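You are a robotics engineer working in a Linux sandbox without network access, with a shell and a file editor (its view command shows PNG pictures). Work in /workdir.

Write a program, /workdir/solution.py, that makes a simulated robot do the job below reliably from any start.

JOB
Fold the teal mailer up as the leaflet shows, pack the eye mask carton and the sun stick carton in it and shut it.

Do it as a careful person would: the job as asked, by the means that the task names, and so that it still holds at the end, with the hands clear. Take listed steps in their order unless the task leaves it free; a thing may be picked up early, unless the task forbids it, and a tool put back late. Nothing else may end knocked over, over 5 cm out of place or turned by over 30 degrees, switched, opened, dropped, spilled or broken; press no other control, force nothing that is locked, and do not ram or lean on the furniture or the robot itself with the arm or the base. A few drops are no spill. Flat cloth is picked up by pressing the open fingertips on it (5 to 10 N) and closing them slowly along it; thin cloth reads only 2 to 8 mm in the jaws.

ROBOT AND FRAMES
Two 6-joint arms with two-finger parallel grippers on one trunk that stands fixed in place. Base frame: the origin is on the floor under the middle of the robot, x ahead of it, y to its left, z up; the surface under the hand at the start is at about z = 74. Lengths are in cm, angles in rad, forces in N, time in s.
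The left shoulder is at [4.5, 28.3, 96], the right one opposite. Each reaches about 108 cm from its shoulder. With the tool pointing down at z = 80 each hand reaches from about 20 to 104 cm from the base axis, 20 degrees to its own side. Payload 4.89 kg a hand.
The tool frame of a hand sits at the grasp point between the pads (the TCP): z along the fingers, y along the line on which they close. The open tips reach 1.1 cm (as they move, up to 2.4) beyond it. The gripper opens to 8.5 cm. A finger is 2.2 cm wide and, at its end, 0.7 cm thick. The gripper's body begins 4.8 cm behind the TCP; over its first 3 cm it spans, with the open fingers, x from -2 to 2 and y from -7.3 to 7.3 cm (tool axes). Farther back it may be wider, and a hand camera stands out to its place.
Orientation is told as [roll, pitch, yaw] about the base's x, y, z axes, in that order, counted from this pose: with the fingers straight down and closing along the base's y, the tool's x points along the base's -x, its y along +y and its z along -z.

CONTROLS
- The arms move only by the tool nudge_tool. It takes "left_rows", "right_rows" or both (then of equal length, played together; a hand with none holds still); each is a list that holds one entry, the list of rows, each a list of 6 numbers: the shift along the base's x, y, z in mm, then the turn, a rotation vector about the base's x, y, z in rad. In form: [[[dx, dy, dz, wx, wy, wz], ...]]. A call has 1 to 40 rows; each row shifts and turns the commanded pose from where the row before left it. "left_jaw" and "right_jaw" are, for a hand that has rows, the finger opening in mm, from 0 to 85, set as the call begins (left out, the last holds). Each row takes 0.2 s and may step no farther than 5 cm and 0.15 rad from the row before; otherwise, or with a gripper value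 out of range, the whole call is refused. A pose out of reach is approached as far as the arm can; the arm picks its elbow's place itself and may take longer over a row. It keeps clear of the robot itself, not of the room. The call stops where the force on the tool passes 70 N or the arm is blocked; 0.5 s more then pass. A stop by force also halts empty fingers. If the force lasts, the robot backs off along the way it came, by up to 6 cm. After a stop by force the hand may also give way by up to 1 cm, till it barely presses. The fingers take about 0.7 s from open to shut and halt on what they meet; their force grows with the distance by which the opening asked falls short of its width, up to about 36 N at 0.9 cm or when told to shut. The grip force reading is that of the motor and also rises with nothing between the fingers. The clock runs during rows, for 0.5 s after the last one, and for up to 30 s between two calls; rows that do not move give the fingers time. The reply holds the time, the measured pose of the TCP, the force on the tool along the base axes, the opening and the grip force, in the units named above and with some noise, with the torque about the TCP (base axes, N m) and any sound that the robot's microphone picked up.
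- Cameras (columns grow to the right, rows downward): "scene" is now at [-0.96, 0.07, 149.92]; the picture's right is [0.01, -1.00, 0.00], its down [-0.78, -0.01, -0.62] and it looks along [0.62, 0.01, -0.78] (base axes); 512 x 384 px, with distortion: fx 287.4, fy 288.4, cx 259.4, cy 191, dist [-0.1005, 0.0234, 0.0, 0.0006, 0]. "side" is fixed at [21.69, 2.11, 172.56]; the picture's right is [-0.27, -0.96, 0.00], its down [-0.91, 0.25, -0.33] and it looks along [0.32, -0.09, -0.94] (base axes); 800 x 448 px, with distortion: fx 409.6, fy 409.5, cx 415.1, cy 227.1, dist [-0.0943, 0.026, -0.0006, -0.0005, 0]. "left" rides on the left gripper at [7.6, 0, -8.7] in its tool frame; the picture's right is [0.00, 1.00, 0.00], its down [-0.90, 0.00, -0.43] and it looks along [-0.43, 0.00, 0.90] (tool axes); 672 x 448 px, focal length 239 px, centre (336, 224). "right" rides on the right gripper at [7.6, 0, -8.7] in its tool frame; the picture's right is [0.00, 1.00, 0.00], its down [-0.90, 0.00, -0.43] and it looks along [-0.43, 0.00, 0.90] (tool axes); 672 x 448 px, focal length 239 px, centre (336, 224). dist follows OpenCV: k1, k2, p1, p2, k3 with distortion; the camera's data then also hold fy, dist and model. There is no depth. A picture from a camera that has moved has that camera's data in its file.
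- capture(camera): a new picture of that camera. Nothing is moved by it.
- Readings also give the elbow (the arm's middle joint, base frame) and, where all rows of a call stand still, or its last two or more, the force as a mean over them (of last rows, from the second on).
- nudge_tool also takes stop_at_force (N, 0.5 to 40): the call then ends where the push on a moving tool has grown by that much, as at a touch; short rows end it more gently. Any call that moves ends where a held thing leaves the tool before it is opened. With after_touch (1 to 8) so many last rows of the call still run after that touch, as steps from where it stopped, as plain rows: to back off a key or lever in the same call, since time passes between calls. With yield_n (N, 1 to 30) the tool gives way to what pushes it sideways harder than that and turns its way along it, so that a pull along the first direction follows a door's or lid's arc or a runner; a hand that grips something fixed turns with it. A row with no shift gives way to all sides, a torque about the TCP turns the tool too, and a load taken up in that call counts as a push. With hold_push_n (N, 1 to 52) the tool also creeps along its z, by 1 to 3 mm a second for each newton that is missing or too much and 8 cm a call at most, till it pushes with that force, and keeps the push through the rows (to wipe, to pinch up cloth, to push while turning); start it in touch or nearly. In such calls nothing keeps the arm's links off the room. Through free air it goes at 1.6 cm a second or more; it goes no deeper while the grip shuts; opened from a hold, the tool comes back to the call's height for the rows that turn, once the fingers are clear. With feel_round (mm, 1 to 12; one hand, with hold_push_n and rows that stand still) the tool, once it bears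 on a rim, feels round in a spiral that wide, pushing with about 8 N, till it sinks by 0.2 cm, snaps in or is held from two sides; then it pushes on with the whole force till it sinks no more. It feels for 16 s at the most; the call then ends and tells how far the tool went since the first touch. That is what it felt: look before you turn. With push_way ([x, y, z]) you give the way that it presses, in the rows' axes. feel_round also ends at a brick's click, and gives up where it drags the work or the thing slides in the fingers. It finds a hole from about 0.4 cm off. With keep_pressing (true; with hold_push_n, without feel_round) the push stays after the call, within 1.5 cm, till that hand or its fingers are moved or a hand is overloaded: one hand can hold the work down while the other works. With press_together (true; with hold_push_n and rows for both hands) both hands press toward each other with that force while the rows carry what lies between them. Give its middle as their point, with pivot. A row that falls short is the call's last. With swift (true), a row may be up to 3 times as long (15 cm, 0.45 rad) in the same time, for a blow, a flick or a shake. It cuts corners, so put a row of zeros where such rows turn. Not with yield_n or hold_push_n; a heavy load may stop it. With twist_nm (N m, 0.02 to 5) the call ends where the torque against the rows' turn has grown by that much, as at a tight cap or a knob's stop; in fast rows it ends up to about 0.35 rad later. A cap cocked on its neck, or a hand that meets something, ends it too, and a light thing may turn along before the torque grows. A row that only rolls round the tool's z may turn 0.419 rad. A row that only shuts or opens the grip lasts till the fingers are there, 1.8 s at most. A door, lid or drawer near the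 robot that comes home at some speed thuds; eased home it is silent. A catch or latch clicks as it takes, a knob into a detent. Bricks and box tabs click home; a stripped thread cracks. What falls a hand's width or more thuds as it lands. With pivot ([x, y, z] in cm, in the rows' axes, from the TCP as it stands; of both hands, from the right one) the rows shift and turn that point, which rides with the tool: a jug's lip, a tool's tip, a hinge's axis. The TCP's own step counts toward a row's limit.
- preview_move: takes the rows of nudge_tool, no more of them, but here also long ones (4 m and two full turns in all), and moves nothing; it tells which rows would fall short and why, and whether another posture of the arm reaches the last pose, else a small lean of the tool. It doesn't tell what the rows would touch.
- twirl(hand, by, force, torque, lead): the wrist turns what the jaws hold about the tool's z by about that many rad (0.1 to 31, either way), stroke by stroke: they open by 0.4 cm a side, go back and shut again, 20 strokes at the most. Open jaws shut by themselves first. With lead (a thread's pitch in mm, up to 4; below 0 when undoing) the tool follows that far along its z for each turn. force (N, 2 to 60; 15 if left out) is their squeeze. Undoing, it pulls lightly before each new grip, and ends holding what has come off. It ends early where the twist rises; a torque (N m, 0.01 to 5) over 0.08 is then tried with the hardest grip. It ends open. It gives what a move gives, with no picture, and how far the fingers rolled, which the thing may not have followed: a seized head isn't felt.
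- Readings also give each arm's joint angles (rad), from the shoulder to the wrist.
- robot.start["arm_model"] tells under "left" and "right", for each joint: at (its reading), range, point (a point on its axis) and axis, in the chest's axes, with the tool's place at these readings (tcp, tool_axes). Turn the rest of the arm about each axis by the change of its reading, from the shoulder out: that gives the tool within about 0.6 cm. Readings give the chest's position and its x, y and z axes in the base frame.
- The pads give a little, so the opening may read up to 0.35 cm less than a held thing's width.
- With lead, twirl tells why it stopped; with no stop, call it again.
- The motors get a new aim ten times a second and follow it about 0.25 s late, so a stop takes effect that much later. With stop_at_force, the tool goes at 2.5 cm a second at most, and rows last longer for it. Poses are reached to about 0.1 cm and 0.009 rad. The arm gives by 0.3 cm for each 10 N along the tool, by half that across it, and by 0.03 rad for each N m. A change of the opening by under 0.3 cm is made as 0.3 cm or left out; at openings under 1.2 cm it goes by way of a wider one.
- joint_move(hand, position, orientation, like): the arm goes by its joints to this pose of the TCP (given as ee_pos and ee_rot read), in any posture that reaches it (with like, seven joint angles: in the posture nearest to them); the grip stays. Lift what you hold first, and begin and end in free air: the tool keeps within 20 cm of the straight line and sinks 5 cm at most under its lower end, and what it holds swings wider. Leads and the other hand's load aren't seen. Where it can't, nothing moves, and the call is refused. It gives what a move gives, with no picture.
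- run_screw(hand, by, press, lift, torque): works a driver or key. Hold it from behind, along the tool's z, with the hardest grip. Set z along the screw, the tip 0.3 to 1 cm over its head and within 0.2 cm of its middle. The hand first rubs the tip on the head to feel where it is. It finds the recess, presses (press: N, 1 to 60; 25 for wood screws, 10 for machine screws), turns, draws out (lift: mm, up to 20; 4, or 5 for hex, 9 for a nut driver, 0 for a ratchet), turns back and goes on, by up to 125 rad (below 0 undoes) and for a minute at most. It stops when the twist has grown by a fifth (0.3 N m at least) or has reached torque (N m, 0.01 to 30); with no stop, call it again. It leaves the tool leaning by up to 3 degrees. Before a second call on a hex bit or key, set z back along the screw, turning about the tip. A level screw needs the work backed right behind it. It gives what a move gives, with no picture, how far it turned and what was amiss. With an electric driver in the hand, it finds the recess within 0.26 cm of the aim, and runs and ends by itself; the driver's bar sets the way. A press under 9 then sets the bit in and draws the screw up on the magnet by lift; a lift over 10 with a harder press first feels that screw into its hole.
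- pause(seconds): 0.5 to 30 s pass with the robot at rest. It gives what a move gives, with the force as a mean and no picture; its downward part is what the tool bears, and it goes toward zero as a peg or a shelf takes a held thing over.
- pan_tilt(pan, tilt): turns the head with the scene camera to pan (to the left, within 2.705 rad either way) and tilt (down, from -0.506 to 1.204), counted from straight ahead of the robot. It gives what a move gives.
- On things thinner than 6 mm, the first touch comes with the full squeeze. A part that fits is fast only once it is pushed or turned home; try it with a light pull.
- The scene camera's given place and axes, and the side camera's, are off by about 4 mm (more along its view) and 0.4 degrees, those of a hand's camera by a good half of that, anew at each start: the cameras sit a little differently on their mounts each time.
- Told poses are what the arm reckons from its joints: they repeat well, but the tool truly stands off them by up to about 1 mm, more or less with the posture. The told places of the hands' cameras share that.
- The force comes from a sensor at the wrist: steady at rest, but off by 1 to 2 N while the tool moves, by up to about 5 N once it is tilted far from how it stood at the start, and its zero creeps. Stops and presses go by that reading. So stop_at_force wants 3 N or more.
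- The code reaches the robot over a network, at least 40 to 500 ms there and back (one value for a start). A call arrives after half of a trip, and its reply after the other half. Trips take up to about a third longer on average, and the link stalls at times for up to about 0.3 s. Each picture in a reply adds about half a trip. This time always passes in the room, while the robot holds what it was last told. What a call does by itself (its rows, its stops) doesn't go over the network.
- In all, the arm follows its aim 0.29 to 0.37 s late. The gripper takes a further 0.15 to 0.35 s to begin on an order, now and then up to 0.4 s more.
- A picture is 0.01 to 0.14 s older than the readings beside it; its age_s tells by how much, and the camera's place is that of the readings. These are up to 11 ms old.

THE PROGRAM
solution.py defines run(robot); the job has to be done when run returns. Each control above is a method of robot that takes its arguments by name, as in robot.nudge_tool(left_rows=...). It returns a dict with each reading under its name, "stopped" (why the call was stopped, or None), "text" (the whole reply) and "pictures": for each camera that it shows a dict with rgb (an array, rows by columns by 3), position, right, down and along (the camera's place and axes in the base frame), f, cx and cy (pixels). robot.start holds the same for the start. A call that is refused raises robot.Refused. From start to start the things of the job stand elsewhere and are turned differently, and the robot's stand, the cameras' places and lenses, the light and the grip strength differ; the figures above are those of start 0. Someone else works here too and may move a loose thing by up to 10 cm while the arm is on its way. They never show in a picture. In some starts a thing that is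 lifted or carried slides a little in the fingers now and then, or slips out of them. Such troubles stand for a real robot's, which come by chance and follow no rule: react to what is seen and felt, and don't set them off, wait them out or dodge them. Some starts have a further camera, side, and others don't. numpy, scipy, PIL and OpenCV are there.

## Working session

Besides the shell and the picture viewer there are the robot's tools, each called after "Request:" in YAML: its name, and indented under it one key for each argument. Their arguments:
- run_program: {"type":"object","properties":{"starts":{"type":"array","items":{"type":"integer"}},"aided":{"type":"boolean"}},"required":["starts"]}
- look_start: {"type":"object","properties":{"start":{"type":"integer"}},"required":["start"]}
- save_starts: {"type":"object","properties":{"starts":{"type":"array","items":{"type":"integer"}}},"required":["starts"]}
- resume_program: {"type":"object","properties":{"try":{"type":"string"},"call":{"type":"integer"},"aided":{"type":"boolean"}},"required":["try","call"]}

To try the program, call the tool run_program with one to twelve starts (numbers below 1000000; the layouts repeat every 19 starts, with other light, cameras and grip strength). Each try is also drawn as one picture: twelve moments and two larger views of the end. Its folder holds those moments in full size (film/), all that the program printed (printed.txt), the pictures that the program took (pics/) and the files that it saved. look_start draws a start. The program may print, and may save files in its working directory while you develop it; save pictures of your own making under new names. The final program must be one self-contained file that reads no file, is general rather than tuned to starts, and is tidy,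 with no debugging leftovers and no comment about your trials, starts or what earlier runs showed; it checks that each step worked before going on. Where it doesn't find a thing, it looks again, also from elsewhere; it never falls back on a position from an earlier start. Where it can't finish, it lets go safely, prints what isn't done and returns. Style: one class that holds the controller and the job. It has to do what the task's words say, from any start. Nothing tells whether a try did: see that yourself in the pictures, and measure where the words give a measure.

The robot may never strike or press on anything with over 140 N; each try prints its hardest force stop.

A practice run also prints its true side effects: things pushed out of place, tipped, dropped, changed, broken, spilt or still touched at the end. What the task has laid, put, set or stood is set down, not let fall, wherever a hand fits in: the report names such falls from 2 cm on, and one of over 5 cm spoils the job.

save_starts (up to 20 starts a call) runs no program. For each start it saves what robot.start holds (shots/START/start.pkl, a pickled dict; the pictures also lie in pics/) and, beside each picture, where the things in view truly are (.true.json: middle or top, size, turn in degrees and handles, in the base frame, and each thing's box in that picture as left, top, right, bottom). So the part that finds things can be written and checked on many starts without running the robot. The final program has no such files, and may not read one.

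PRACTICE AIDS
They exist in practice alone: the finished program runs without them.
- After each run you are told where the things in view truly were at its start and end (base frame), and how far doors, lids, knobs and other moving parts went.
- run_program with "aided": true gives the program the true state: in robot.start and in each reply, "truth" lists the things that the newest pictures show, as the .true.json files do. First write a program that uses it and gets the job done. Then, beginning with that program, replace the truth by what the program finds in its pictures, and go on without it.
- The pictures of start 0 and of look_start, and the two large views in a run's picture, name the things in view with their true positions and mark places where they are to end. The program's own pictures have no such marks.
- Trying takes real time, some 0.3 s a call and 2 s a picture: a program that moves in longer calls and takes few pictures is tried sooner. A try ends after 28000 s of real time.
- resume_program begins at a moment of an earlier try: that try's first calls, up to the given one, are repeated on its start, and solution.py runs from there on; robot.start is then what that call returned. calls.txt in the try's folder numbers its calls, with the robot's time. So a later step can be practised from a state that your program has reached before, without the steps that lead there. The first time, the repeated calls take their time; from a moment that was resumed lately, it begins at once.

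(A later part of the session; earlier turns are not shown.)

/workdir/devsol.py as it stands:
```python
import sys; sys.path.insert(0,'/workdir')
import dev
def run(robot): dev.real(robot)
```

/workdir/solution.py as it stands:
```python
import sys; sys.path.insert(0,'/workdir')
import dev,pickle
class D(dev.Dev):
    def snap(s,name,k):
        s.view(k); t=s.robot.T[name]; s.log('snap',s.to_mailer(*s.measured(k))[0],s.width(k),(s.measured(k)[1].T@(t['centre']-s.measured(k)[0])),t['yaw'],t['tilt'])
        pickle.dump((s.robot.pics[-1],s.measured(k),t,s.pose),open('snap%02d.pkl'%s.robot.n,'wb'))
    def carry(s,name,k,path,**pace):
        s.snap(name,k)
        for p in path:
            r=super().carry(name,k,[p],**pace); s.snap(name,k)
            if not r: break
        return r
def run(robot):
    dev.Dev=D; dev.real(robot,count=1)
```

```bash
cd /workdir && wc -l p*.py mailer.py solution.py devsol.py
```

```text
   277 p1.py
   189 p2.py
   229 p3.py
   392 p4.py
    40 pv.py
    14 pvs.py
  1087 mailer.py
    14 solution.py
     3 devsol.py
  2245 total
```

```bash
cd /workdir && cat p1.py
```

```text
"""Folds the flat teal mailer as the leaflet shows, packs both cartons in it and shuts it.

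Lengths are in cm and angles in degrees. Most places are told in the mailer's own frame: the origin
is on the table under the middle of its floor, X points to its right and Y towards its lid. Hands
and sides are numbered -1 (left) and 1 (right).
"""
import contextlib
import math
import re

import cv2
import numpy as np
from scipy.linalg import block_diag
from scipy.ndimage import map_coordinates
from scipy.optimize import least_squares
from scipy.spatial.transform import Rotation

X, Y, Z = np.eye(3)
HANDS = {-1: 'left', 1: 'right'}
DOWN = np.diag([-1., 1., -1.])      # the tool's axes at zero roll, pitch and yaw
TIP = 2.4                           # how far the shut fingertips reach beyond the TCP
CELL = .5                           # the table map's grid ...
GRID = np.stack(np.meshgrid(np.arange(10, 135, CELL), np.arange(-95, 95, CELL), indexing='ij'), -1)

# Panel: its parent, a point on its crease, the crease's axis and its outline in the flat blank.
# A panel of the right side has a mirror image on the left; one in the middle is told by its half.
MIDDLE_PANELS = {
    'floor': (None, (0, 0), X, [(9.3, -4.9), (9.3, 4.9)]),
    'front': ('floor', (0, -4.9), -X, [(9, -10.82), (9, -4.9)]),
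    'back': ('floor', (0, 4.9), X, [(9, 4.9), (9, 10.82)]),
    'lid': ('back', (0, 10.82), X, [(8.2, 10.82), (8.2, 20.27)]),
    'tuck': ('lid', (0, 20.27), X, [(7.8, 20.27), (7.8, 23.5), (7.2, 24.9), (5.8, 25.52)])}
SIDE_PANELS = {
    'front ear': ('front', (8.98, 0), -Y, [(9, -5.3), (13.5, -5.3), (13.5, -9), (11, -10.6), (9, -10.6)]),
    'back ear': ('back', (8.98, 0), -Y, [(9, 5.3), (13.5, 5.3), (13.5, 9), (11, 10.6), (9, 10.6)]),
    'outer wall': ('floor', (9.32, 0), -Y, [(9.32, -5.05), (15.23, -5.05), (15.23, 5.05), (9.32, 5.05)]),
    'wall top': ('outer wall', (15.23, 0), -Y, [(15.23, -4.65), (15.9, -4.65), (15.9, 4.65), (15.23, 4.65)]),
    'inner wall': ('wall top', (15.9, 0), -Y, [(15.9, -4.6), (21.62, -4.35), (21.62, 4.35), (15.9, 4.6)]),
    'wing': ('lid', (8.2, 0), -Y, [(8.2, 11.15), (10, 11.65), (12, 13.5), (13.2, 15.2), (13.2, 17.5),
                                   (11.5, 18.8), (8.2, 19.7)])}
CORNER = np.array([13.5, 5.05, 0])      # the inner corner between a side wall and an ear
INSET = 1.5                             # the floor's middle lies this far from the table's edge for folding
RUN_UP = 7                              # the length of the last push to that place
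# Carton: its colour, length and width. Both are 1.8 high; they are packed in this order.
CARTONS = {'eye mask carton': ('green', 11.5, 5.2), 'sun stick carton': ('orange', 9.5, 3.)}


def sin(angle):
    return math.sin(math.radians(angle))


def cos(angle):
    return math.cos(math.radians(angle))


def wrap(angle, period=360):
    return (angle + period / 2) % period - period / 2


def unit(vector):
    return np.asarray(vector, float) / np.linalg.norm(vector)


def turn(axis, angle):
    return cv2.Rodrigues(unit(axis) * math.radians(angle))[0]


def blend(a, b, share):
    return Rotation.from_rotvec(Rotation.from_matrix(b @ a.T).as_rotvec() * share).as_matrix() @ a


def lean(tilt, toward, camera):
    """A tool whose wrist leans by tilt toward one azimuth (0 is +X, 90 is +Y), its camera at another."""
    return turn([-sin(toward), cos(toward), 0], tilt) @ turn(Z, camera + 180) @ DOWN


def side(k, azimuth):
    """An azimuth of the right side, mirrored for the left."""
    return azimuth if k > 0 else 180 - azimuth


def bulge(tool, normal):
    """How far the shut fingertips stand out from their middle along a normal."""
    return 1.1 * abs(tool[:, 0] @ normal) + .7 * abs(tool[:, 1] @ normal)


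def touching(point, tool, normal=Z, gap=0.):
    """The pose in which the shut fingertips touch a face at a point."""
    return np.array(point, float) + normal * (bulge(tool, normal) + gap), tool


def opened(point, tool, width):
    """The pose that has a point midway between the fingertips of open jaws, which reach less far."""
    return np.array(point, float) + tool[:, 2] * (5.72 - math.sqrt(5.75 ** 2 - (width / 2 - .55) ** 2)), tool


def levering(edge, normal, tool, depth, gap=0.):
    """The pose in which the shut fingers bear on a flap's face, reaching by depth past its edge."""
    fingers = tool[:, 2]
    across = fingers @ normal
    if across > 0:
        return touching(edge + fingers * depth, tool, unit(normal - fingers * across), .15 + gap)
    return touching(edge + unit(fingers - normal * across) * depth, tool, normal, .15 + gap)


def panels(folds):
    """The mailer's panels as polygons in its frame, folded by the angles given under their names."""
    flat = {name: (parent, point, axis, half + [(-x, y) for x, y in half[::-1]])
            for name, (parent, point, axis, half) in MIDDLE_PANELS.items()}
    for k, hand in HANDS.items():
        for name, (parent, point, axis, outline) in SIDE_PANELS.items():
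            flat[f'{hand} {name}'] = (parent if parent in MIDDLE_PANELS else f'{hand} {parent}',
                                      (k * point[0], 0), k * axis, [(k * x, y) for x, y in outline])
    frames, polygons = {None: (np.eye(3), .15 * Z)}, []
    for name, (parent, point, axis, outline) in flat.items():
        axes, origin = frames[parent]
        folded = axes @ turn(axis, folds.get(name, 0))
        origin = origin + (axes - folded)[:, :2] @ point
        frames[name] = folded, origin
        polygons.append(origin + np.array(outline) @ folded[:, :2].T)
    return polygons


def along_outline(polygon, spacing):
    """Points along a polygon's edges, as weights of its corners."""
    corners = np.eye(len(polygon))
    return np.vstack([np.linspace(corners[i - 1], corners[i], endpoint=False,
                                  num=math.ceil(np.linalg.norm(polygon[i] - polygon[i - 1]) / spacing))
                      for i in range(len(polygon))])


def placed(points, poses):
    """Points of the mailer's frame in the base frame, for poses (x, y, table height, yaw)."""
    poses = np.asarray(poses, float)[..., None, :]
    c, s = np.cos(np.radians(poses[..., 3])), np.sin(np.radians(poses[..., 3]))
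    x, y, z = np.asarray(points, float).T
    return poses[..., :3] + np.stack([c * x - s * y, s * x + c * y, z + 0 * c], -1)


def distance_to(mask):
    return cv2.distanceTransform((~mask).astype(np.uint8), cv2.DIST_L2, cv2.DIST_MASK_PRECISE)


def sample(image, pixels, outside=0):
    """An image's values at (column, row) places."""
    column, row = np.moveaxis(np.rint(pixels).astype(int), -1, 0)
    inside = (column >= 0) & (column < image.shape[1]) & (row >= 0) & (row < image.shape[0])
    return np.where(inside, image[row * inside, column * inside], outside)


def on_map(layer, points):
    """A layer of the table map at places in the base frame."""
    return sample(layer, (np.asarray(points)[..., 1::-1] - GRID[0, 0, ::-1]) / CELL)


class MailerPacker:
    def __init__(self, robot):
        self.robot = robot
        self.reading = robot.start
        self.aim = {k: self.measured(k) for k in HANDS}
        self.pose = np.array([0, 0, 74., -90])      # the mailer: x, y, table height, yaw
        self.folds = {}                             # its creases' angles
        self.wood = {k: np.array([.22, -.26]) for k in HANDS}
        self.camera_error = {k: np.zeros(3) for k in HANDS}
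        self.edge = self.table = self.clutter = None
        self.cartons = {}                           # where each was last seen: x, y, yaw
        self.carrying = None
        self.clicks = 0

    # ---- Moving ----

    def measured(self, k):
        hand = HANDS[k]
        return (np.array(self.reading[hand + '_ee_pos'], float),
                Rotation.from_euler('xyz', self.reading[hand + '_ee_rot']).as_matrix() @ DOWN)

    def to_base(self, tip, tool):
        """The TCP's pose for a pose of the shut fingertips in the mailer's frame."""
        axes = turn(Z, self.pose[3])
        return self.pose[:3] + axes @ (np.array(tip, float) - tool[:, 2] * TIP), axes @ tool

    def to_mailer(self, tcp, tool):
        axes = turn(Z, self.pose[3])
        return axes.T @ (tcp + tool[:, 2] * TIP - self.pose[:3]), axes.T @ tool

    def width(self, k):
        return self.reading[HANDS[k] + '_width']

    def load(self, k):
        """The force with which this hand presses down."""
        return self.reading[HANDS[k] + '_force'][2]

    @staticmethod
    def coordinates(k, tcp, tool):
        """A pose as its place, its lean and its roll, the roll within the range of this wrist."""
        tilt = np.cross(-Z, tool[:, 2]) / np.sinc(math.acos(np.clip(-tool[2, 2], -1, 1)) / math.pi)
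        camera = cv2.Rodrigues(-tilt)[0] @ tool[:, 0]
        roll = 20 * k + wrap(math.degrees(math.atan2(-camera[1], -camera[0])) - 20 * k)
        return np.r_[tcp, tilt, math.radians(roll)]

    def rows(self, paths, step, swing):
        """Each hand's poses row by row along its path, and the number of the leg that each row is on."""
        poses, legs = {k: [self.aim[k]] for k in paths}, []
        for leg in range(max(map(len, paths.values()))):
            ends = {k: (self.coordinates(k, *poses[k][-1]), self.coordinates(k, *path[min(leg, len(path) - 1)]))
                    for k, path in paths.items()}
            count = math.ceil(max(max(np.linalg.norm((b - a)[:3]) / step, 1.05 * np.linalg.norm((b - a)[3:]) / swing, 1)
                                  for a, b in ends.values()))
            legs += [leg] * count
            for k, (a, b) in ends.items():
                poses[k] += [(q[:3], cv2.Rodrigues(q[3:6])[0] @ turn(Z, math.degrees(q[6])) @ DOWN)
                             for q in np.linspace(a, b, count + 1)[1:]]
        return poses, legs

    def move(self, paths, jaws=None, step=4.5, swing=.13):
        """Leads the hands together through their lists of TCP poses, by step cm or swing rad a row."""
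        poses, legs = self.rows(paths, step, swing)
        for first in range(0, len(legs), 40):
            order = {HANDS[k] + '_jaw': 10 * width for k, width in (jaws or {}).items()}
            for k, path in poses.items():
                order[HANDS[k] + '_rows'] = [[
                    np.r_[10 * (b[0] - a[0]), Rotation.from_matrix(b[1] @ a[1].T).as_rotvec()].tolist()
                    for a, b in zip(path[first:], path[first + 1:first + 41])]]
            self.reading = self.robot.nudge_tool(**order)
            text, stop = self.reading['text'], self.reading['stopped']
            self.clicks += 'click' in text
            short = [k for k in paths if f'{HANDS[k]} hand out of reach' in text]
            if not stop and not short:
                self.aim.update({k: path[:first + 41][-1] for k, path in poses.items()})
                continue
            rest = {k: [self.aim[k]] for k in HANDS if stop}
            self.aim.update({k: self.measured(k) for k in (HANDS if stop else paths)})
            if stop and ('held thing' not in stop or self.carrying):
                raise RuntimeError(stop)
            # A flap that slides off open fingers is reported as lost, too. A pose out of reach is left out.
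            leg = legs[first + int(re.search(r'row (\d+)', stop or text)[1]) - 1]
            for k, path in paths.items():
                rest[k] = path[leg + 1:] or [self.aim[k]] if k in short else path[leg:] or path[-1:]
            if any(leg + 1 < len(path) or k not in short for k, path in paths.items()):
                self.move(rest, jaws, step, swing)
            return

    def go(self, k, *path, jaw=None, **pace):
        """Leads one hand through fingertip poses in the mailer's frame."""
        self.move({k: [self.to_base(*pose) for pose in path]}, None if jaw is None else {k: jaw}, **pace)

    def go_both(self, left, right, jaws=None, **pace):
        self.move({k: [self.to_base(*pose) for pose in path] for k, path in ((-1, left), (1, right))}, jaws, **pace)

    def here(self, k):
        return self.to_mailer(*self.aim[k])

    def shift(self, k, *steps, **pace):
        tip, tool = self.here(k)
        self.go(k, *[(tip + offset, tool) for offset in np.cumsum(steps, axis=0)], **pace)

    def jaw(self, k, width):
        self.move({k: [self.aim[k]] * 4}, {k: width})

    def wait(self, seconds):
        self.reading = self.robot.pause(seconds=seconds)

    def settle(self, *hands):
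        """Takes the poses at which free hands have come to rest as their aims, so that no offset builds up."""
        self.wait(.5)
        self.aim.update({k: self.measured(k) for k in hands})

    def withdraw(self, places):
        """Lifts the hands straight up, then takes them to these places (x, y, height above the table)."""
        paths = {}
        for k, (x, y, height) in places.items():
            tcp, tool = self.aim[k]
            paths[k] = [(np.r_[tcp[:2], max(tcp[2], self.pose[2] + 16)], tool),
                        (np.array([x, y, self.pose[2] + height]), DOWN)]
        self.move(paths, {k: 0 for k in places})
        self.settle(*places)
```

```bash
cd /workdir && cat p2.py
```

```text
    # ---- Seeing ----

    def view(self, k):
        """A picture of this hand's camera, its pixels sorted by their hue beside the table's."""
        picture = self.robot.capture(camera=HANDS[k])['pictures'][HANDS[k]]
        rgb = cv2.GaussianBlur(picture['rgb'].astype(np.float32), (0, 0), .7) + 4
        hue, light = np.log(rgb[..., ::2] / rgb[..., 1:2]), rgb[..., 1]
        warm = (hue[..., 0] > .08) & (hue[..., 1] < -.12) & (light > 55)
        if warm.mean() > .15:
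            self.wood[k] = np.median(hue[warm], axis=0)
        red, blue = np.moveaxis(hue - self.wood[k], -1, 0)
        teal = (red < -.58) & (blue > .1) & (blue < .45) & (light > 26)
        teal |= (red < -.34) & (blue > .07) & (light > 26) & (distance_to(teal) < 2.5)       # its blurred border
        hidden = ~teal & (light < 58)       # the grippers are black
        lit = ~teal & ~hidden
        return dict(eye=picture['position'] + self.camera_error[k], focus=picture['f'],
                    axes=np.array([picture['right'], picture['down'], picture['along']]),
                    centre=np.array([picture['cx'], picture['cy']]), teal=teal, hidden=hidden, black=~teal & (light < 34),
                    wood=lit & (np.hypot(red, blue) < .11),
                    green=lit & (red < -.27) & (red > -.56) & (red + blue < -.12),
                    orange=lit & (red > -.2) & (blue < -.14),
                    white=lit & (light > 185) & (red < -.13) & (blue > .06))

    def views(self):
        return [self.view(k) for k in HANDS]

    @staticmethod
    def project(view, points):
        seen = (points - view['eye']) @ view['axes'].T
        return view['centre'] + view['focus'] * seen[..., :2] / np.maximum(seen[..., 2:], 1)

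    @staticmethod
    def unproject(view, pixels, z):
        rays = np.c_[(pixels - view['centre']) / view['focus'], np.ones(len(pixels))] @ view['axes']
        return view['eye'] + rays * (z - view['eye'][2]) / np.minimum(rays[:, 2:], -.05)

    def map_table(self, views):
        """Maps the table's top and the things on it, and finds its front edge."""
        ground = np.dstack([GRID, np.full(GRID.shape[:2], self.pose[2])])
        pixels = [self.project(view, ground) for view in views]
        wood, teal = (np.any([sample(view[kind], at) for view, at in zip(views, pixels)], axis=0)
                      for kind in ('wood', 'teal'))
        wood = cv2.morphologyEx(wood.astype(np.uint8), cv2.MORPH_OPEN, np.ones((5, 5)))
        count, labels, stats, _ = cv2.connectedComponentsWithStats(wood | teal)
        if count < 2 or stats[1:, 4].max() * CELL ** 2 < 2000:
            return False
        wood *= labels == 1 + stats[1:, 4].argmax()
        self.table = cv2.fillConvexPoly(0 * wood, cv2.convexHull(cv2.findNonZero(wood)), 1) > 0
        self.clutter = self.table & (wood == 0)
        self.edge = np.array([np.median(GRID[wood.argmax(axis=0)[wood.any(axis=0)], 0, 0]), 0])
        return self.find_edge(views, 8)

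    def find_edge(self, views, within):
        """Fits the table's front edge as (x at y = 0, slope). The pictures' tops face the robot."""
        points = []
        for view in views:
            rows, columns = view['wood'].argmax(axis=0), np.arange(view['wood'].shape[1])
            clear = (rows > 3) & (distance_to(view['teal'])[rows, columns] > 6)
            points.append(self.unproject(view, np.c_[columns, rows - 1][clear], self.pose[2]))
        x, y, _ = np.vstack(points).T
        near = abs(x - self.edge[0] - self.edge[1] * y) < within
        if near.sum() < 200:
            return False
        self.edge = least_squares(lambda line: (line[0] + line[1] * y - x)[near], self.edge,
                                  loss='cauchy', f_scale=.3).x
        return True

    def find_carton(self, name, views):
        """A carton's place on the table as x, y and the yaw of its length, from the view nearest to it."""
        colour, length, width = CARTONS[name]
        found = []
        for view in views:
            coloured = cv2.morphologyEx(view[colour].astype(np.uint8), cv2.MORPH_OPEN, np.ones((3, 3))) > 0
            height = view['eye'][2] - self.pose[2]
            band = view['white'] & (distance_to(coloured) < 2 * view['focus'] / height)
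            body = cv2.morphologyEx((coloured | band).astype(np.uint8), cv2.MORPH_CLOSE, np.ones((5, 5)))
            in_sight = distance_to(np.pad(view['black'][1:-1, 1:-1], 1, constant_values=True)) > 3
            for contour in cv2.findContours(body, cv2.RETR_EXTERNAL, cv2.CHAIN_APPROX_NONE)[0]:
                outline = self.unproject(view, contour[:, 0], self.pose[2] + .9)[:, :2]
                middle, (long, short), yaw = cv2.minAreaRect(outline.astype(np.float32))
                if long < short:
                    long, short, yaw = short, long, yaw + 90
                slant = np.linalg.norm(middle - view['eye'][:2]) / height
                whole = np.mean(sample(in_sight, contour[:, 0])) > .9
                if whole and slant < 1.4 and on_map(self.table, middle) \
                        and -1 < long - length < 1.2 + 2 * slant and -1.3 < short - width < 1.2 + 2 * slant:
                    found.append((slant, *middle, yaw))
        if found:
            self.cartons[name] = np.array(min(found)[1:])
        return bool(found)

    def offset_in_jaws(self, name, k):
        """How far the gripped carton sits off the fingers' middle, toward the hand's camera."""
        colour, length, width = CARTONS[name]
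        view, (tcp, tool) = self.view(k), self.measured(k)
        offsets = np.arange(-7, 7.1, .25)
        top = [(x, y, 1.4) for x in np.linspace(-length / 2, length / 2, 45) for y in np.linspace(-width / 4, width / 4, 7)]
        points = tcp + (top + offsets[:, None, None] * X) @ tool.T
        return offsets[sample(2 * view[colour] + view['hidden'] - 1, self.project(view, points)).sum(1).argmax()]

    def search_mailer(self, views, folds, span, spin):
        """The rough pose, within span cm and spin degrees of the last, that covers most teal."""
        offsets, yaws = np.arange(-span, span + 1, 2.5), np.arange(-spin, spin + 1, 10)
        poses = self.pose + np.stack(np.meshgrid(offsets, offsets, [0], yaws), -1).reshape(-1, 4)
        poses = poses[on_map(self.table, poses) > 0]
        points = np.vstack([np.vstack([p.mean(axis=0), .3 * p.mean(axis=0) + .7 * along_outline(p, 6) @ p])
                            for p in panels(folds)])
        score = sum(sample(2 * view['teal'] + view['hidden'] - 1, self.project(view, placed(points, poses))).sum(1)
                    for view in views)
        return poses[score.argmax()]

    def silhouette(self, view, pose, folds):
        shape = np.zeros(view['teal'].shape, np.uint8)
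        for polygon in panels(folds):
            cv2.fillPoly(shape, [np.rint(self.project(view, placed(polygon, pose))).astype(np.int32)], 1)
        return cv2.morphologyEx(shape, cv2.MORPH_CLOSE, np.ones((7, 7))) > 0

    def lies_flat(self, views, crease):
        """Whether teal shows where it could only be if this crease were not folded."""
        seen = np.concatenate([view['teal'][self.silhouette(view, self.pose, {**self.folds, crease: 0})
                                            & (distance_to(self.silhouette(view, self.pose, self.folds)) > 3)]
                               for view in views])
        return seen.sum() > 15 + .5 * len(seen)

    def fit_mailer(self, views, pose, folds, loose=()):
        """Fits the mailer's outline to the teal. Gives the pose, the folds and the share that misfits."""
        def unpack(values):
            return np.r_[values[:2], pose[2], values[2]], {**folds, **dict(zip(loose, values[3:]))}

        def outline(values):
            where, angles = unpack(values)
            return placed(weights @ np.vstack(panels(angles)), where)

        def misfit(values):
            points = outline(values)
            gaps = [map_coordinates(gap, self.project(view, points[use]).T[::-1], order=1, mode='nearest')
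                    * ((points[use] - view['eye']) @ view['axes'][2]) / view['focus']
                    for view, gap, use in zip(views, distances, used)]
            return np.concatenate([*gaps, (values - first)[3:] / 200])

        weights = block_diag(*[along_outline(p, .7) for p in panels({})])
        distances = [distance_to(view['teal']) - distance_to(~view['teal'] & ~view['hidden']) for view in views]
        first = values = np.array([*pose[[0, 1, 3]], *(folds.get(name, 0) for name in loose)], float)
        for scale in (2, 1, .5, .25, .15):
            used = []
            for view in views:
                rim = (distance_to(~self.silhouette(view, *unpack(values))) < 2.1) & (distance_to(view['hidden']) > 2)
                used.append(sample(rim, self.project(view, outline(values))) > 0)
            if sum(map(np.sum, used)) < 40:
                return pose, folds, 1.
            values = least_squares(misfit, values, loss='cauchy', f_scale=scale, diff_step=1e-4, max_nfev=12).x
        return *unpack(values), np.mean(abs(misfit(values)) > 1.1)

    def locate(self, views, folds, loose=(), span=12, spin=30):
        """Updates the mailer's pose and the loose creases' angles if it is seen to be folded about like this."""
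        fit = self.fit_mailer(views, self.pose, folds, loose)
        if fit[2] > .12:
            found = self.fit_mailer(views, self.search_mailer(views, folds, span, spin), folds, loose)
            fit = min(fit, found, key=lambda result: result[2])
        if fit[2] < .25:
            self.pose, self.folds = fit[:2]
        return fit[2] < .25

    def look_over_table(self):
        """Yields the views of both hands from one place after another, high over the table."""
        for x, y in ((58, 24), (70, 14), (48, 42)):
            self.withdraw({k: (x, -k * y, 44) for k in HANDS})
            yield self.views()

    def look_at_mailer(self):
        self.withdraw({k: (self.pose[0] + 5.5 + 2 * k, self.pose[1] - 17 * k, 30) for k in HANDS})
        views = self.views()
        for name in CARTONS:
            self.find_carton(name, views)
        return views

    def survey(self):
        """Finds the table, the flat blank and the cartons; all else on the table is clutter."""
        for views in self.look_over_table():
            if not self.map_table(views):
                continue
            self.pose[:2] = GRID[self.table].mean(axis=0)
            if self.locate(views, {}, (), 55, 180) and all([self.find_carton(name, views) for name in CARTONS]):
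                own = self.sweep([self.pose]) | np.any([self.carton_gap(name, GRID) < 1.5 for name in CARTONS], axis=0)
                clutter = self.clutter & (distance_to(own) * CELL > 1.5) & (distance_to(~self.table) * CELL > 2)
                self.clutter = cv2.morphologyEx(clutter.astype(np.uint8), cv2.MORPH_OPEN, np.ones((3, 3))) > 0
                return
        raise RuntimeError('the table, the flat mailer and both cartons could not be found')
```

```bash
cd /workdir && cat p3.py
```

```text
    # ---- Handling the cartons ----

    def carton_gap(self, name, points):
        """How far places on the table are from a carton."""
        x, y, yaw = self.cartons[name]
        local = abs((points[..., :2] - (x, y)) @ turn(Z, yaw)[:2, :2]) - np.array(CARTONS[name][1:]) / 2
        return np.linalg.norm(np.maximum(local, 0), axis=-1)

    def seek_carton(self, name):
        if not any(self.find_carton(name, views) for views in self.look_over_table()):
            raise RuntimeError(f'the {name} could not be found')

    def over_carton(self, name, place, roll, height):
        """The TCP's pose when the carton in the jaws has its bottom at this height over the table."""
        tip, tool = opened([*place[:2], self.pose[2] + height + .8], turn(Z, roll) @ DOWN, CARTONS[name][2])
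        return tip + TIP * Z, tool

    def pick_up(self, name):
        """Takes a carton by its long sides, after a last look from just above it. Gives the hand."""
        width = CARTONS[name][2]
        for _ in range(6):
            place = self.cartons[name]
            k = 1 if place[1] < self.pose[1] else -1
            tcp, tool = self.over_carton(name, place, 50 * k + wrap(place[2] - 50 * k, 180), 6)
            above = [(np.r_[tcp[:2], self.aim[k][0][2]], tool)] if self.aim[k][0][2] > tcp[2] + 5 else []
            self.move({k: above + [(tcp, tool)]}, {k: min(8.5, width + 3.5)})
            if not self.find_carton(name, [self.view(k)]):
                self.seek_carton(name)
                continue
            change = self.cartons[name] - place
            if np.linalg.norm(change[:2]) > 1.5 or abs(wrap(change[2], 180)) > 10:
                continue
            place, roll = self.cartons[name], 50 * k + wrap(place[2] - 50 * k, 180) + wrap(change[2], 180)
            unloaded = self.load(k)
            self.move({k: [self.over_carton(name, place, roll, height) for height in (2.5, .7)]}, step=2)
            if self.load(k) - unloaded < 4:
                self.move({k: [self.over_carton(name, place, roll, 0)]})
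                self.jaw(k, width - .5)
                if abs(self.width(k) - width) < .4 and abs(self.offset_in_jaws(name, k)) < 1.6:
                    self.carrying = k
                    return k
            self.jaw(k, min(8.5, width + 3.5))
            self.move({k: [self.over_carton(name, place, roll, 6)]})
        raise RuntimeError(f'the {name} could not be gripped')

    def carry(self, name, k, path, **pace):
        """Carries the carton along TCP poses. If it gets lost, opens the jaws and says False."""
        try:
            self.move({k: path}, **pace)
            if abs(self.width(k) - CARTONS[name][2]) < .4:
                return True
        except RuntimeError as stop:
            if 'held thing' not in str(stop):
                raise
        self.carrying = None
        return False

    def set_aside(self, name, swept):
        """Moves a carton to the nearest bare place that is well clear of the blank's way."""
        room = np.hypot(*CARTONS[name][1:]) / 2
        for _ in range(3):
            k = self.pick_up(name)
            place = self.cartons[name]
            spare = np.min([distance_to(swept) * CELL - room - 3.5, distance_to(self.clutter) * CELL - room - 3,
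                            distance_to(~self.table) * CELL - room - 2.5,
                            *(self.carton_gap(other, GRID) - room - 4 for other in CARTONS if other != name),
                            88 - self.stretch(k, GRID), k * (self.pose[1] - GRID[..., 1])], axis=0)
            merit = 20 * np.minimum(spare, 0) - np.linalg.norm(GRID - place[:2], axis=-1)
            spot = GRID.reshape(-1, 2)[merit.argmax()]
            roll = math.degrees(self.coordinates(k, *self.aim[k])[-1])
            path = [self.over_carton(name, place, roll, 2.2), self.over_carton(name, spot, 0, 2.2)]
            if self.carry(name, k, path, step=3) and self.carry(name, k, [self.over_carton(name, spot, 0, 0)], step=.6):
                self.carrying = None
                self.jaw(k, min(8.5, CARTONS[name][2] + 2))
                self.move({k: [self.over_carton(name, spot, 0, 9)]})
                if self.find_carton(name, [self.view(k)]):
                    return
            self.seek_carton(name)
        raise RuntimeError(f'the {name} could not be set aside')

    def make_room(self, path):
        """Sets aside any carton that lies in the mailer's way or close to its last pose."""
        swept, last = self.sweep(path), self.sweep(path[-1:])
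        for name in CARTONS:
            if self.carton_gap(name, GRID[swept]).min() < 1.2 or self.carton_gap(name, GRID[last]).min() < 2.7:
                self.set_aside(name, swept)

    # ---- Putting the blank at the table's edge, where fingers can get under its flaps ----

    @staticmethod
    def stretch(k, points):
        """How far places are from the axis about which this arm swings."""
        return np.linalg.norm(points[..., :2] - (6, -42 * k), axis=-1)

    def sweep(self, poses):
        """The part of the table map that the mailer covers in these poses."""
        covered = np.zeros(GRID.shape[:2], np.uint8)
        for polygon in panels(self.folds):
            for corners in placed(polygon, poses):
                cv2.fillPoly(covered, [np.rint((corners[:, 1::-1] - GRID[0, 0, ::-1]) / CELL).astype(np.int32)], 1)
        return covered > 0

    def inset(self, points):
        """How far places are behind the table's front edge."""
        return points[..., 0] - self.edge[0] - self.edge[1] * points[..., 1]

    def folding_place(self, y):
        return np.array([self.edge[0] + self.edge[1] * y + INSET, y, self.pose[2],
                         self.pose[3] + wrap(-90 - math.degrees(math.atan(self.edge[1])) - self.pose[3])])

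    @staticmethod
    def cage(yaw):
        """The two opposite inner corners of the blank that lie most to the left and the right."""
        corner = min((CORNER * (i, j, 1) for i in HANDS for j in HANDS), key=lambda c: (turn(Z, yaw) @ c)[1])
        return {k: k * corner for k in HANDS}

    def plan_slide(self):
        """Poses that lead the blank to its folding place clear of other things, and of the cartons if they can.

        Gives them, how many of them make the next stroke, and the corners to hold in it."""
        first, square = self.pose, self.folding_place(0)[3]
        regrip = square + math.copysign(88, first[3] - square) if abs(first[3] - square) > 98 else square
        cages = self.cage((first[3] + regrip) / 2), self.cage((regrip + square) / 2)
        outline = np.vstack([along_outline(p, 3) @ p for p in panels({})])
        outline = outline[np.maximum(abs(outline[:, 0]) - 9.4, abs(outline[:, 1] - 5) - 15.5) > 0]
        room = distance_to(self.clutter) * CELL

        def poses(plan):
            goal = self.folding_place(np.clip(plan[0], -2, 2))
            last = goal + (RUN_UP, 0, 0, 0)
            shares = np.sort(np.clip(plan[1:3] / 30 + (.3, .7), 0, 1))
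            bends = [first + (last - first) * share + (*offset, 0, 0) for share, offset in zip(shares, (plan[3:5], plan[5:]))]
            keys = [first, *bends, last]
            return np.vstack([*(np.linspace(a, b, 12, endpoint=False) for a, b in zip(keys, keys[1:])), last, goal])

        def costs(paths):
            points = placed(outline, paths)
            early = (abs(paths[:, :-1, 3:] - square) > abs(regrip - square))
            tight = np.maximum(0, 3 - np.where(on_map(self.table, points), on_map(room, points), 3)).max(-1)[:, :-1]
            tight += np.maximum(0, 7 - self.inset(placed([(0, 5, 0)], paths[:, :-1])[:, :, 0]))
            for k in HANDS:
                finger = np.where(early, *(placed([1.12 * cage[k]], paths[:, :-1])[:, :, 0] for cage in cages))
                tight += np.maximum(0, 2 - self.inset(finger)) + np.maximum(0, self.stretch(k, finger) - 88)
                tight += np.maximum(0, 7 - on_map(room, finger)) / 3
            gaps = np.array([self.carton_gap(name, points).min(-1) for name in CARTONS])
            in_way = (gaps.min(-1) < 2) | (gaps[..., -1] < 3.5)
            length = np.linalg.norm(np.diff(paths[..., :2], axis=1), axis=-1).sum(-1)
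            return 10 * tight.sum(-1) + 40 * in_way.sum(0) + length + abs(paths[:, -1, 1])

        random, best = np.random.default_rng(0), np.zeros(7)
        for spread in (9, 9, 6, 4, 2.5, 1.5):
            plans = best + spread * random.normal(size=(300, 7)) * np.linspace(0, 1.3, 300)[:, None]
            best = plans[costs(np.array([poses(plan) for plan in plans])).argmin()]
        path = poses(best)
        count = len(path) - 1 if regrip == square else 1 + np.argmax(abs(path[:, 3] - square) <= 88)
        return path, count, cages[0]

    def stroke(self, corners, path):
        """Slides the blank through poses with a fingertip in each of two inner corners.

        Says False, with the blank untouched, if it or a carton no longer lies where it was seen."""
        tool = lean(0, 0, 90 * round((180 - (path[0][3] + path[-1][3]) / 2) / 90))
        table = {k: self.pose[2] for k in HANDS}

        def lead(stations, **pace):
            paths = {k: [] for k in HANDS}
            for pose, gap, height in stations:
                for k, corner in corners.items():
                    tip = corner + np.sign(corner) * (bulge(tool, X) + gap, bulge(tool, Y) + gap, 0)
                    paths[k].append((np.r_[placed([tip], pose)[0, :2], table[k] + height + TIP], turn(Z, pose[3]) @ tool))
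            self.move(paths, {k: 0 for k in HANDS}, **pace)

        lead([(path[0], 1.2, 20), (path[0], 1.2, 5)])
        views, cartons = self.views(), dict(self.cartons)
        if not self.locate(views, {}, (), 0, 0) or np.linalg.norm((self.pose - path[0]) / (1, 1, 1, 2)) > 2 or any(
                self.find_carton(name, views) and math.dist(self.cartons[name][:2], cartons[name][:2]) > 2.5 for name in CARTONS):
            return False
        lead([(self.pose, 1.2, 1)])
        unloaded = {k: self.load(k) for k in HANDS}
        for _ in range(8):
            lead([(self.pose, 1.2, -.2)], step=.6)
            short = [k for k in HANDS if self.load(k) - unloaded[k] < 2]
            table.update({k: table[k] - .15 if k in short else self.measured(k)[0][2] - TIP for k in HANDS})
            if not short:
                break
        if short or abs(table[-1] - table[1]) > .27:
            return False
        self.pose[2] = (table[-1] + table[1]) / 2
        lead([(self.pose, 1.2, -.12), (self.pose, .05, -.12)], step=.5)
        lead([(pose, .05, -.12) for pose in path[1:]], step=1.5, swing=.09)
        self.pose = np.r_[path[-1][:2], self.pose[2], path[-1][3]]
        tips = {k: self.to_mailer(*self.measured(k))[0] for k in HANDS}
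        lead([(self.pose, .6, .2), (self.pose, .8, 3)], step=1)
        if corners[-1][1] == corners[1][1]:
            lag = (tips[-1] + tips[1]) / 2 - (0, CORNER[1] + bulge(tool, Y), 0)
            self.pose[:2] = placed([lag], self.pose)[0, :2]
            self.pose[3] += math.degrees((tips[1] - tips[-1])[1] / (tips[1] - tips[-1])[0])
        return True

    def calibrate(self, views):
        """Corrects the cameras' told places by the blank, whose pose the fingers have just felt."""
        fits = [self.fit_mailer([view], self.pose, {}) for view in views]
        if any(misfit > .2 or np.linalg.norm((pose - self.pose) / (1, 1, 1, 2)) > 1.3 for pose, _, misfit in fits):
            return False
        for k, view, (pose, _, _) in zip(HANDS, views, fits):
            self.camera_error[k][:2] += (self.pose - pose)[:2]
            view['eye'][:2] += (self.pose - pose)[:2]
        return True

    def place_blank(self):
        self.survey()
        for _ in range(9):
            goal = self.folding_place(self.pose[1])
            lined_up = abs(goal[3] - self.pose[3]) < 5 and abs(goal[1]) < 3.2 and self.pose[0] > goal[0]
            if lined_up:
                path, count, corners = np.linspace(self.pose, goal, 12), 12, {k: CORNER * (k, 1, 1) for k in HANDS}
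            else:
                path, count, corners = self.plan_slide()
            self.make_room(path)
            if not self.stroke(corners, path[:count]):
                self.survey()
                continue
            views = self.look_at_mailer()
            if lined_up and self.calibrate(views) and self.find_edge(views, 2) and abs(self.inset(self.pose) - INSET) < .8:
                return
            if not self.locate(views, {}):
                self.survey()
        raise RuntimeError("the blank could not be slid to the table's edge")
```

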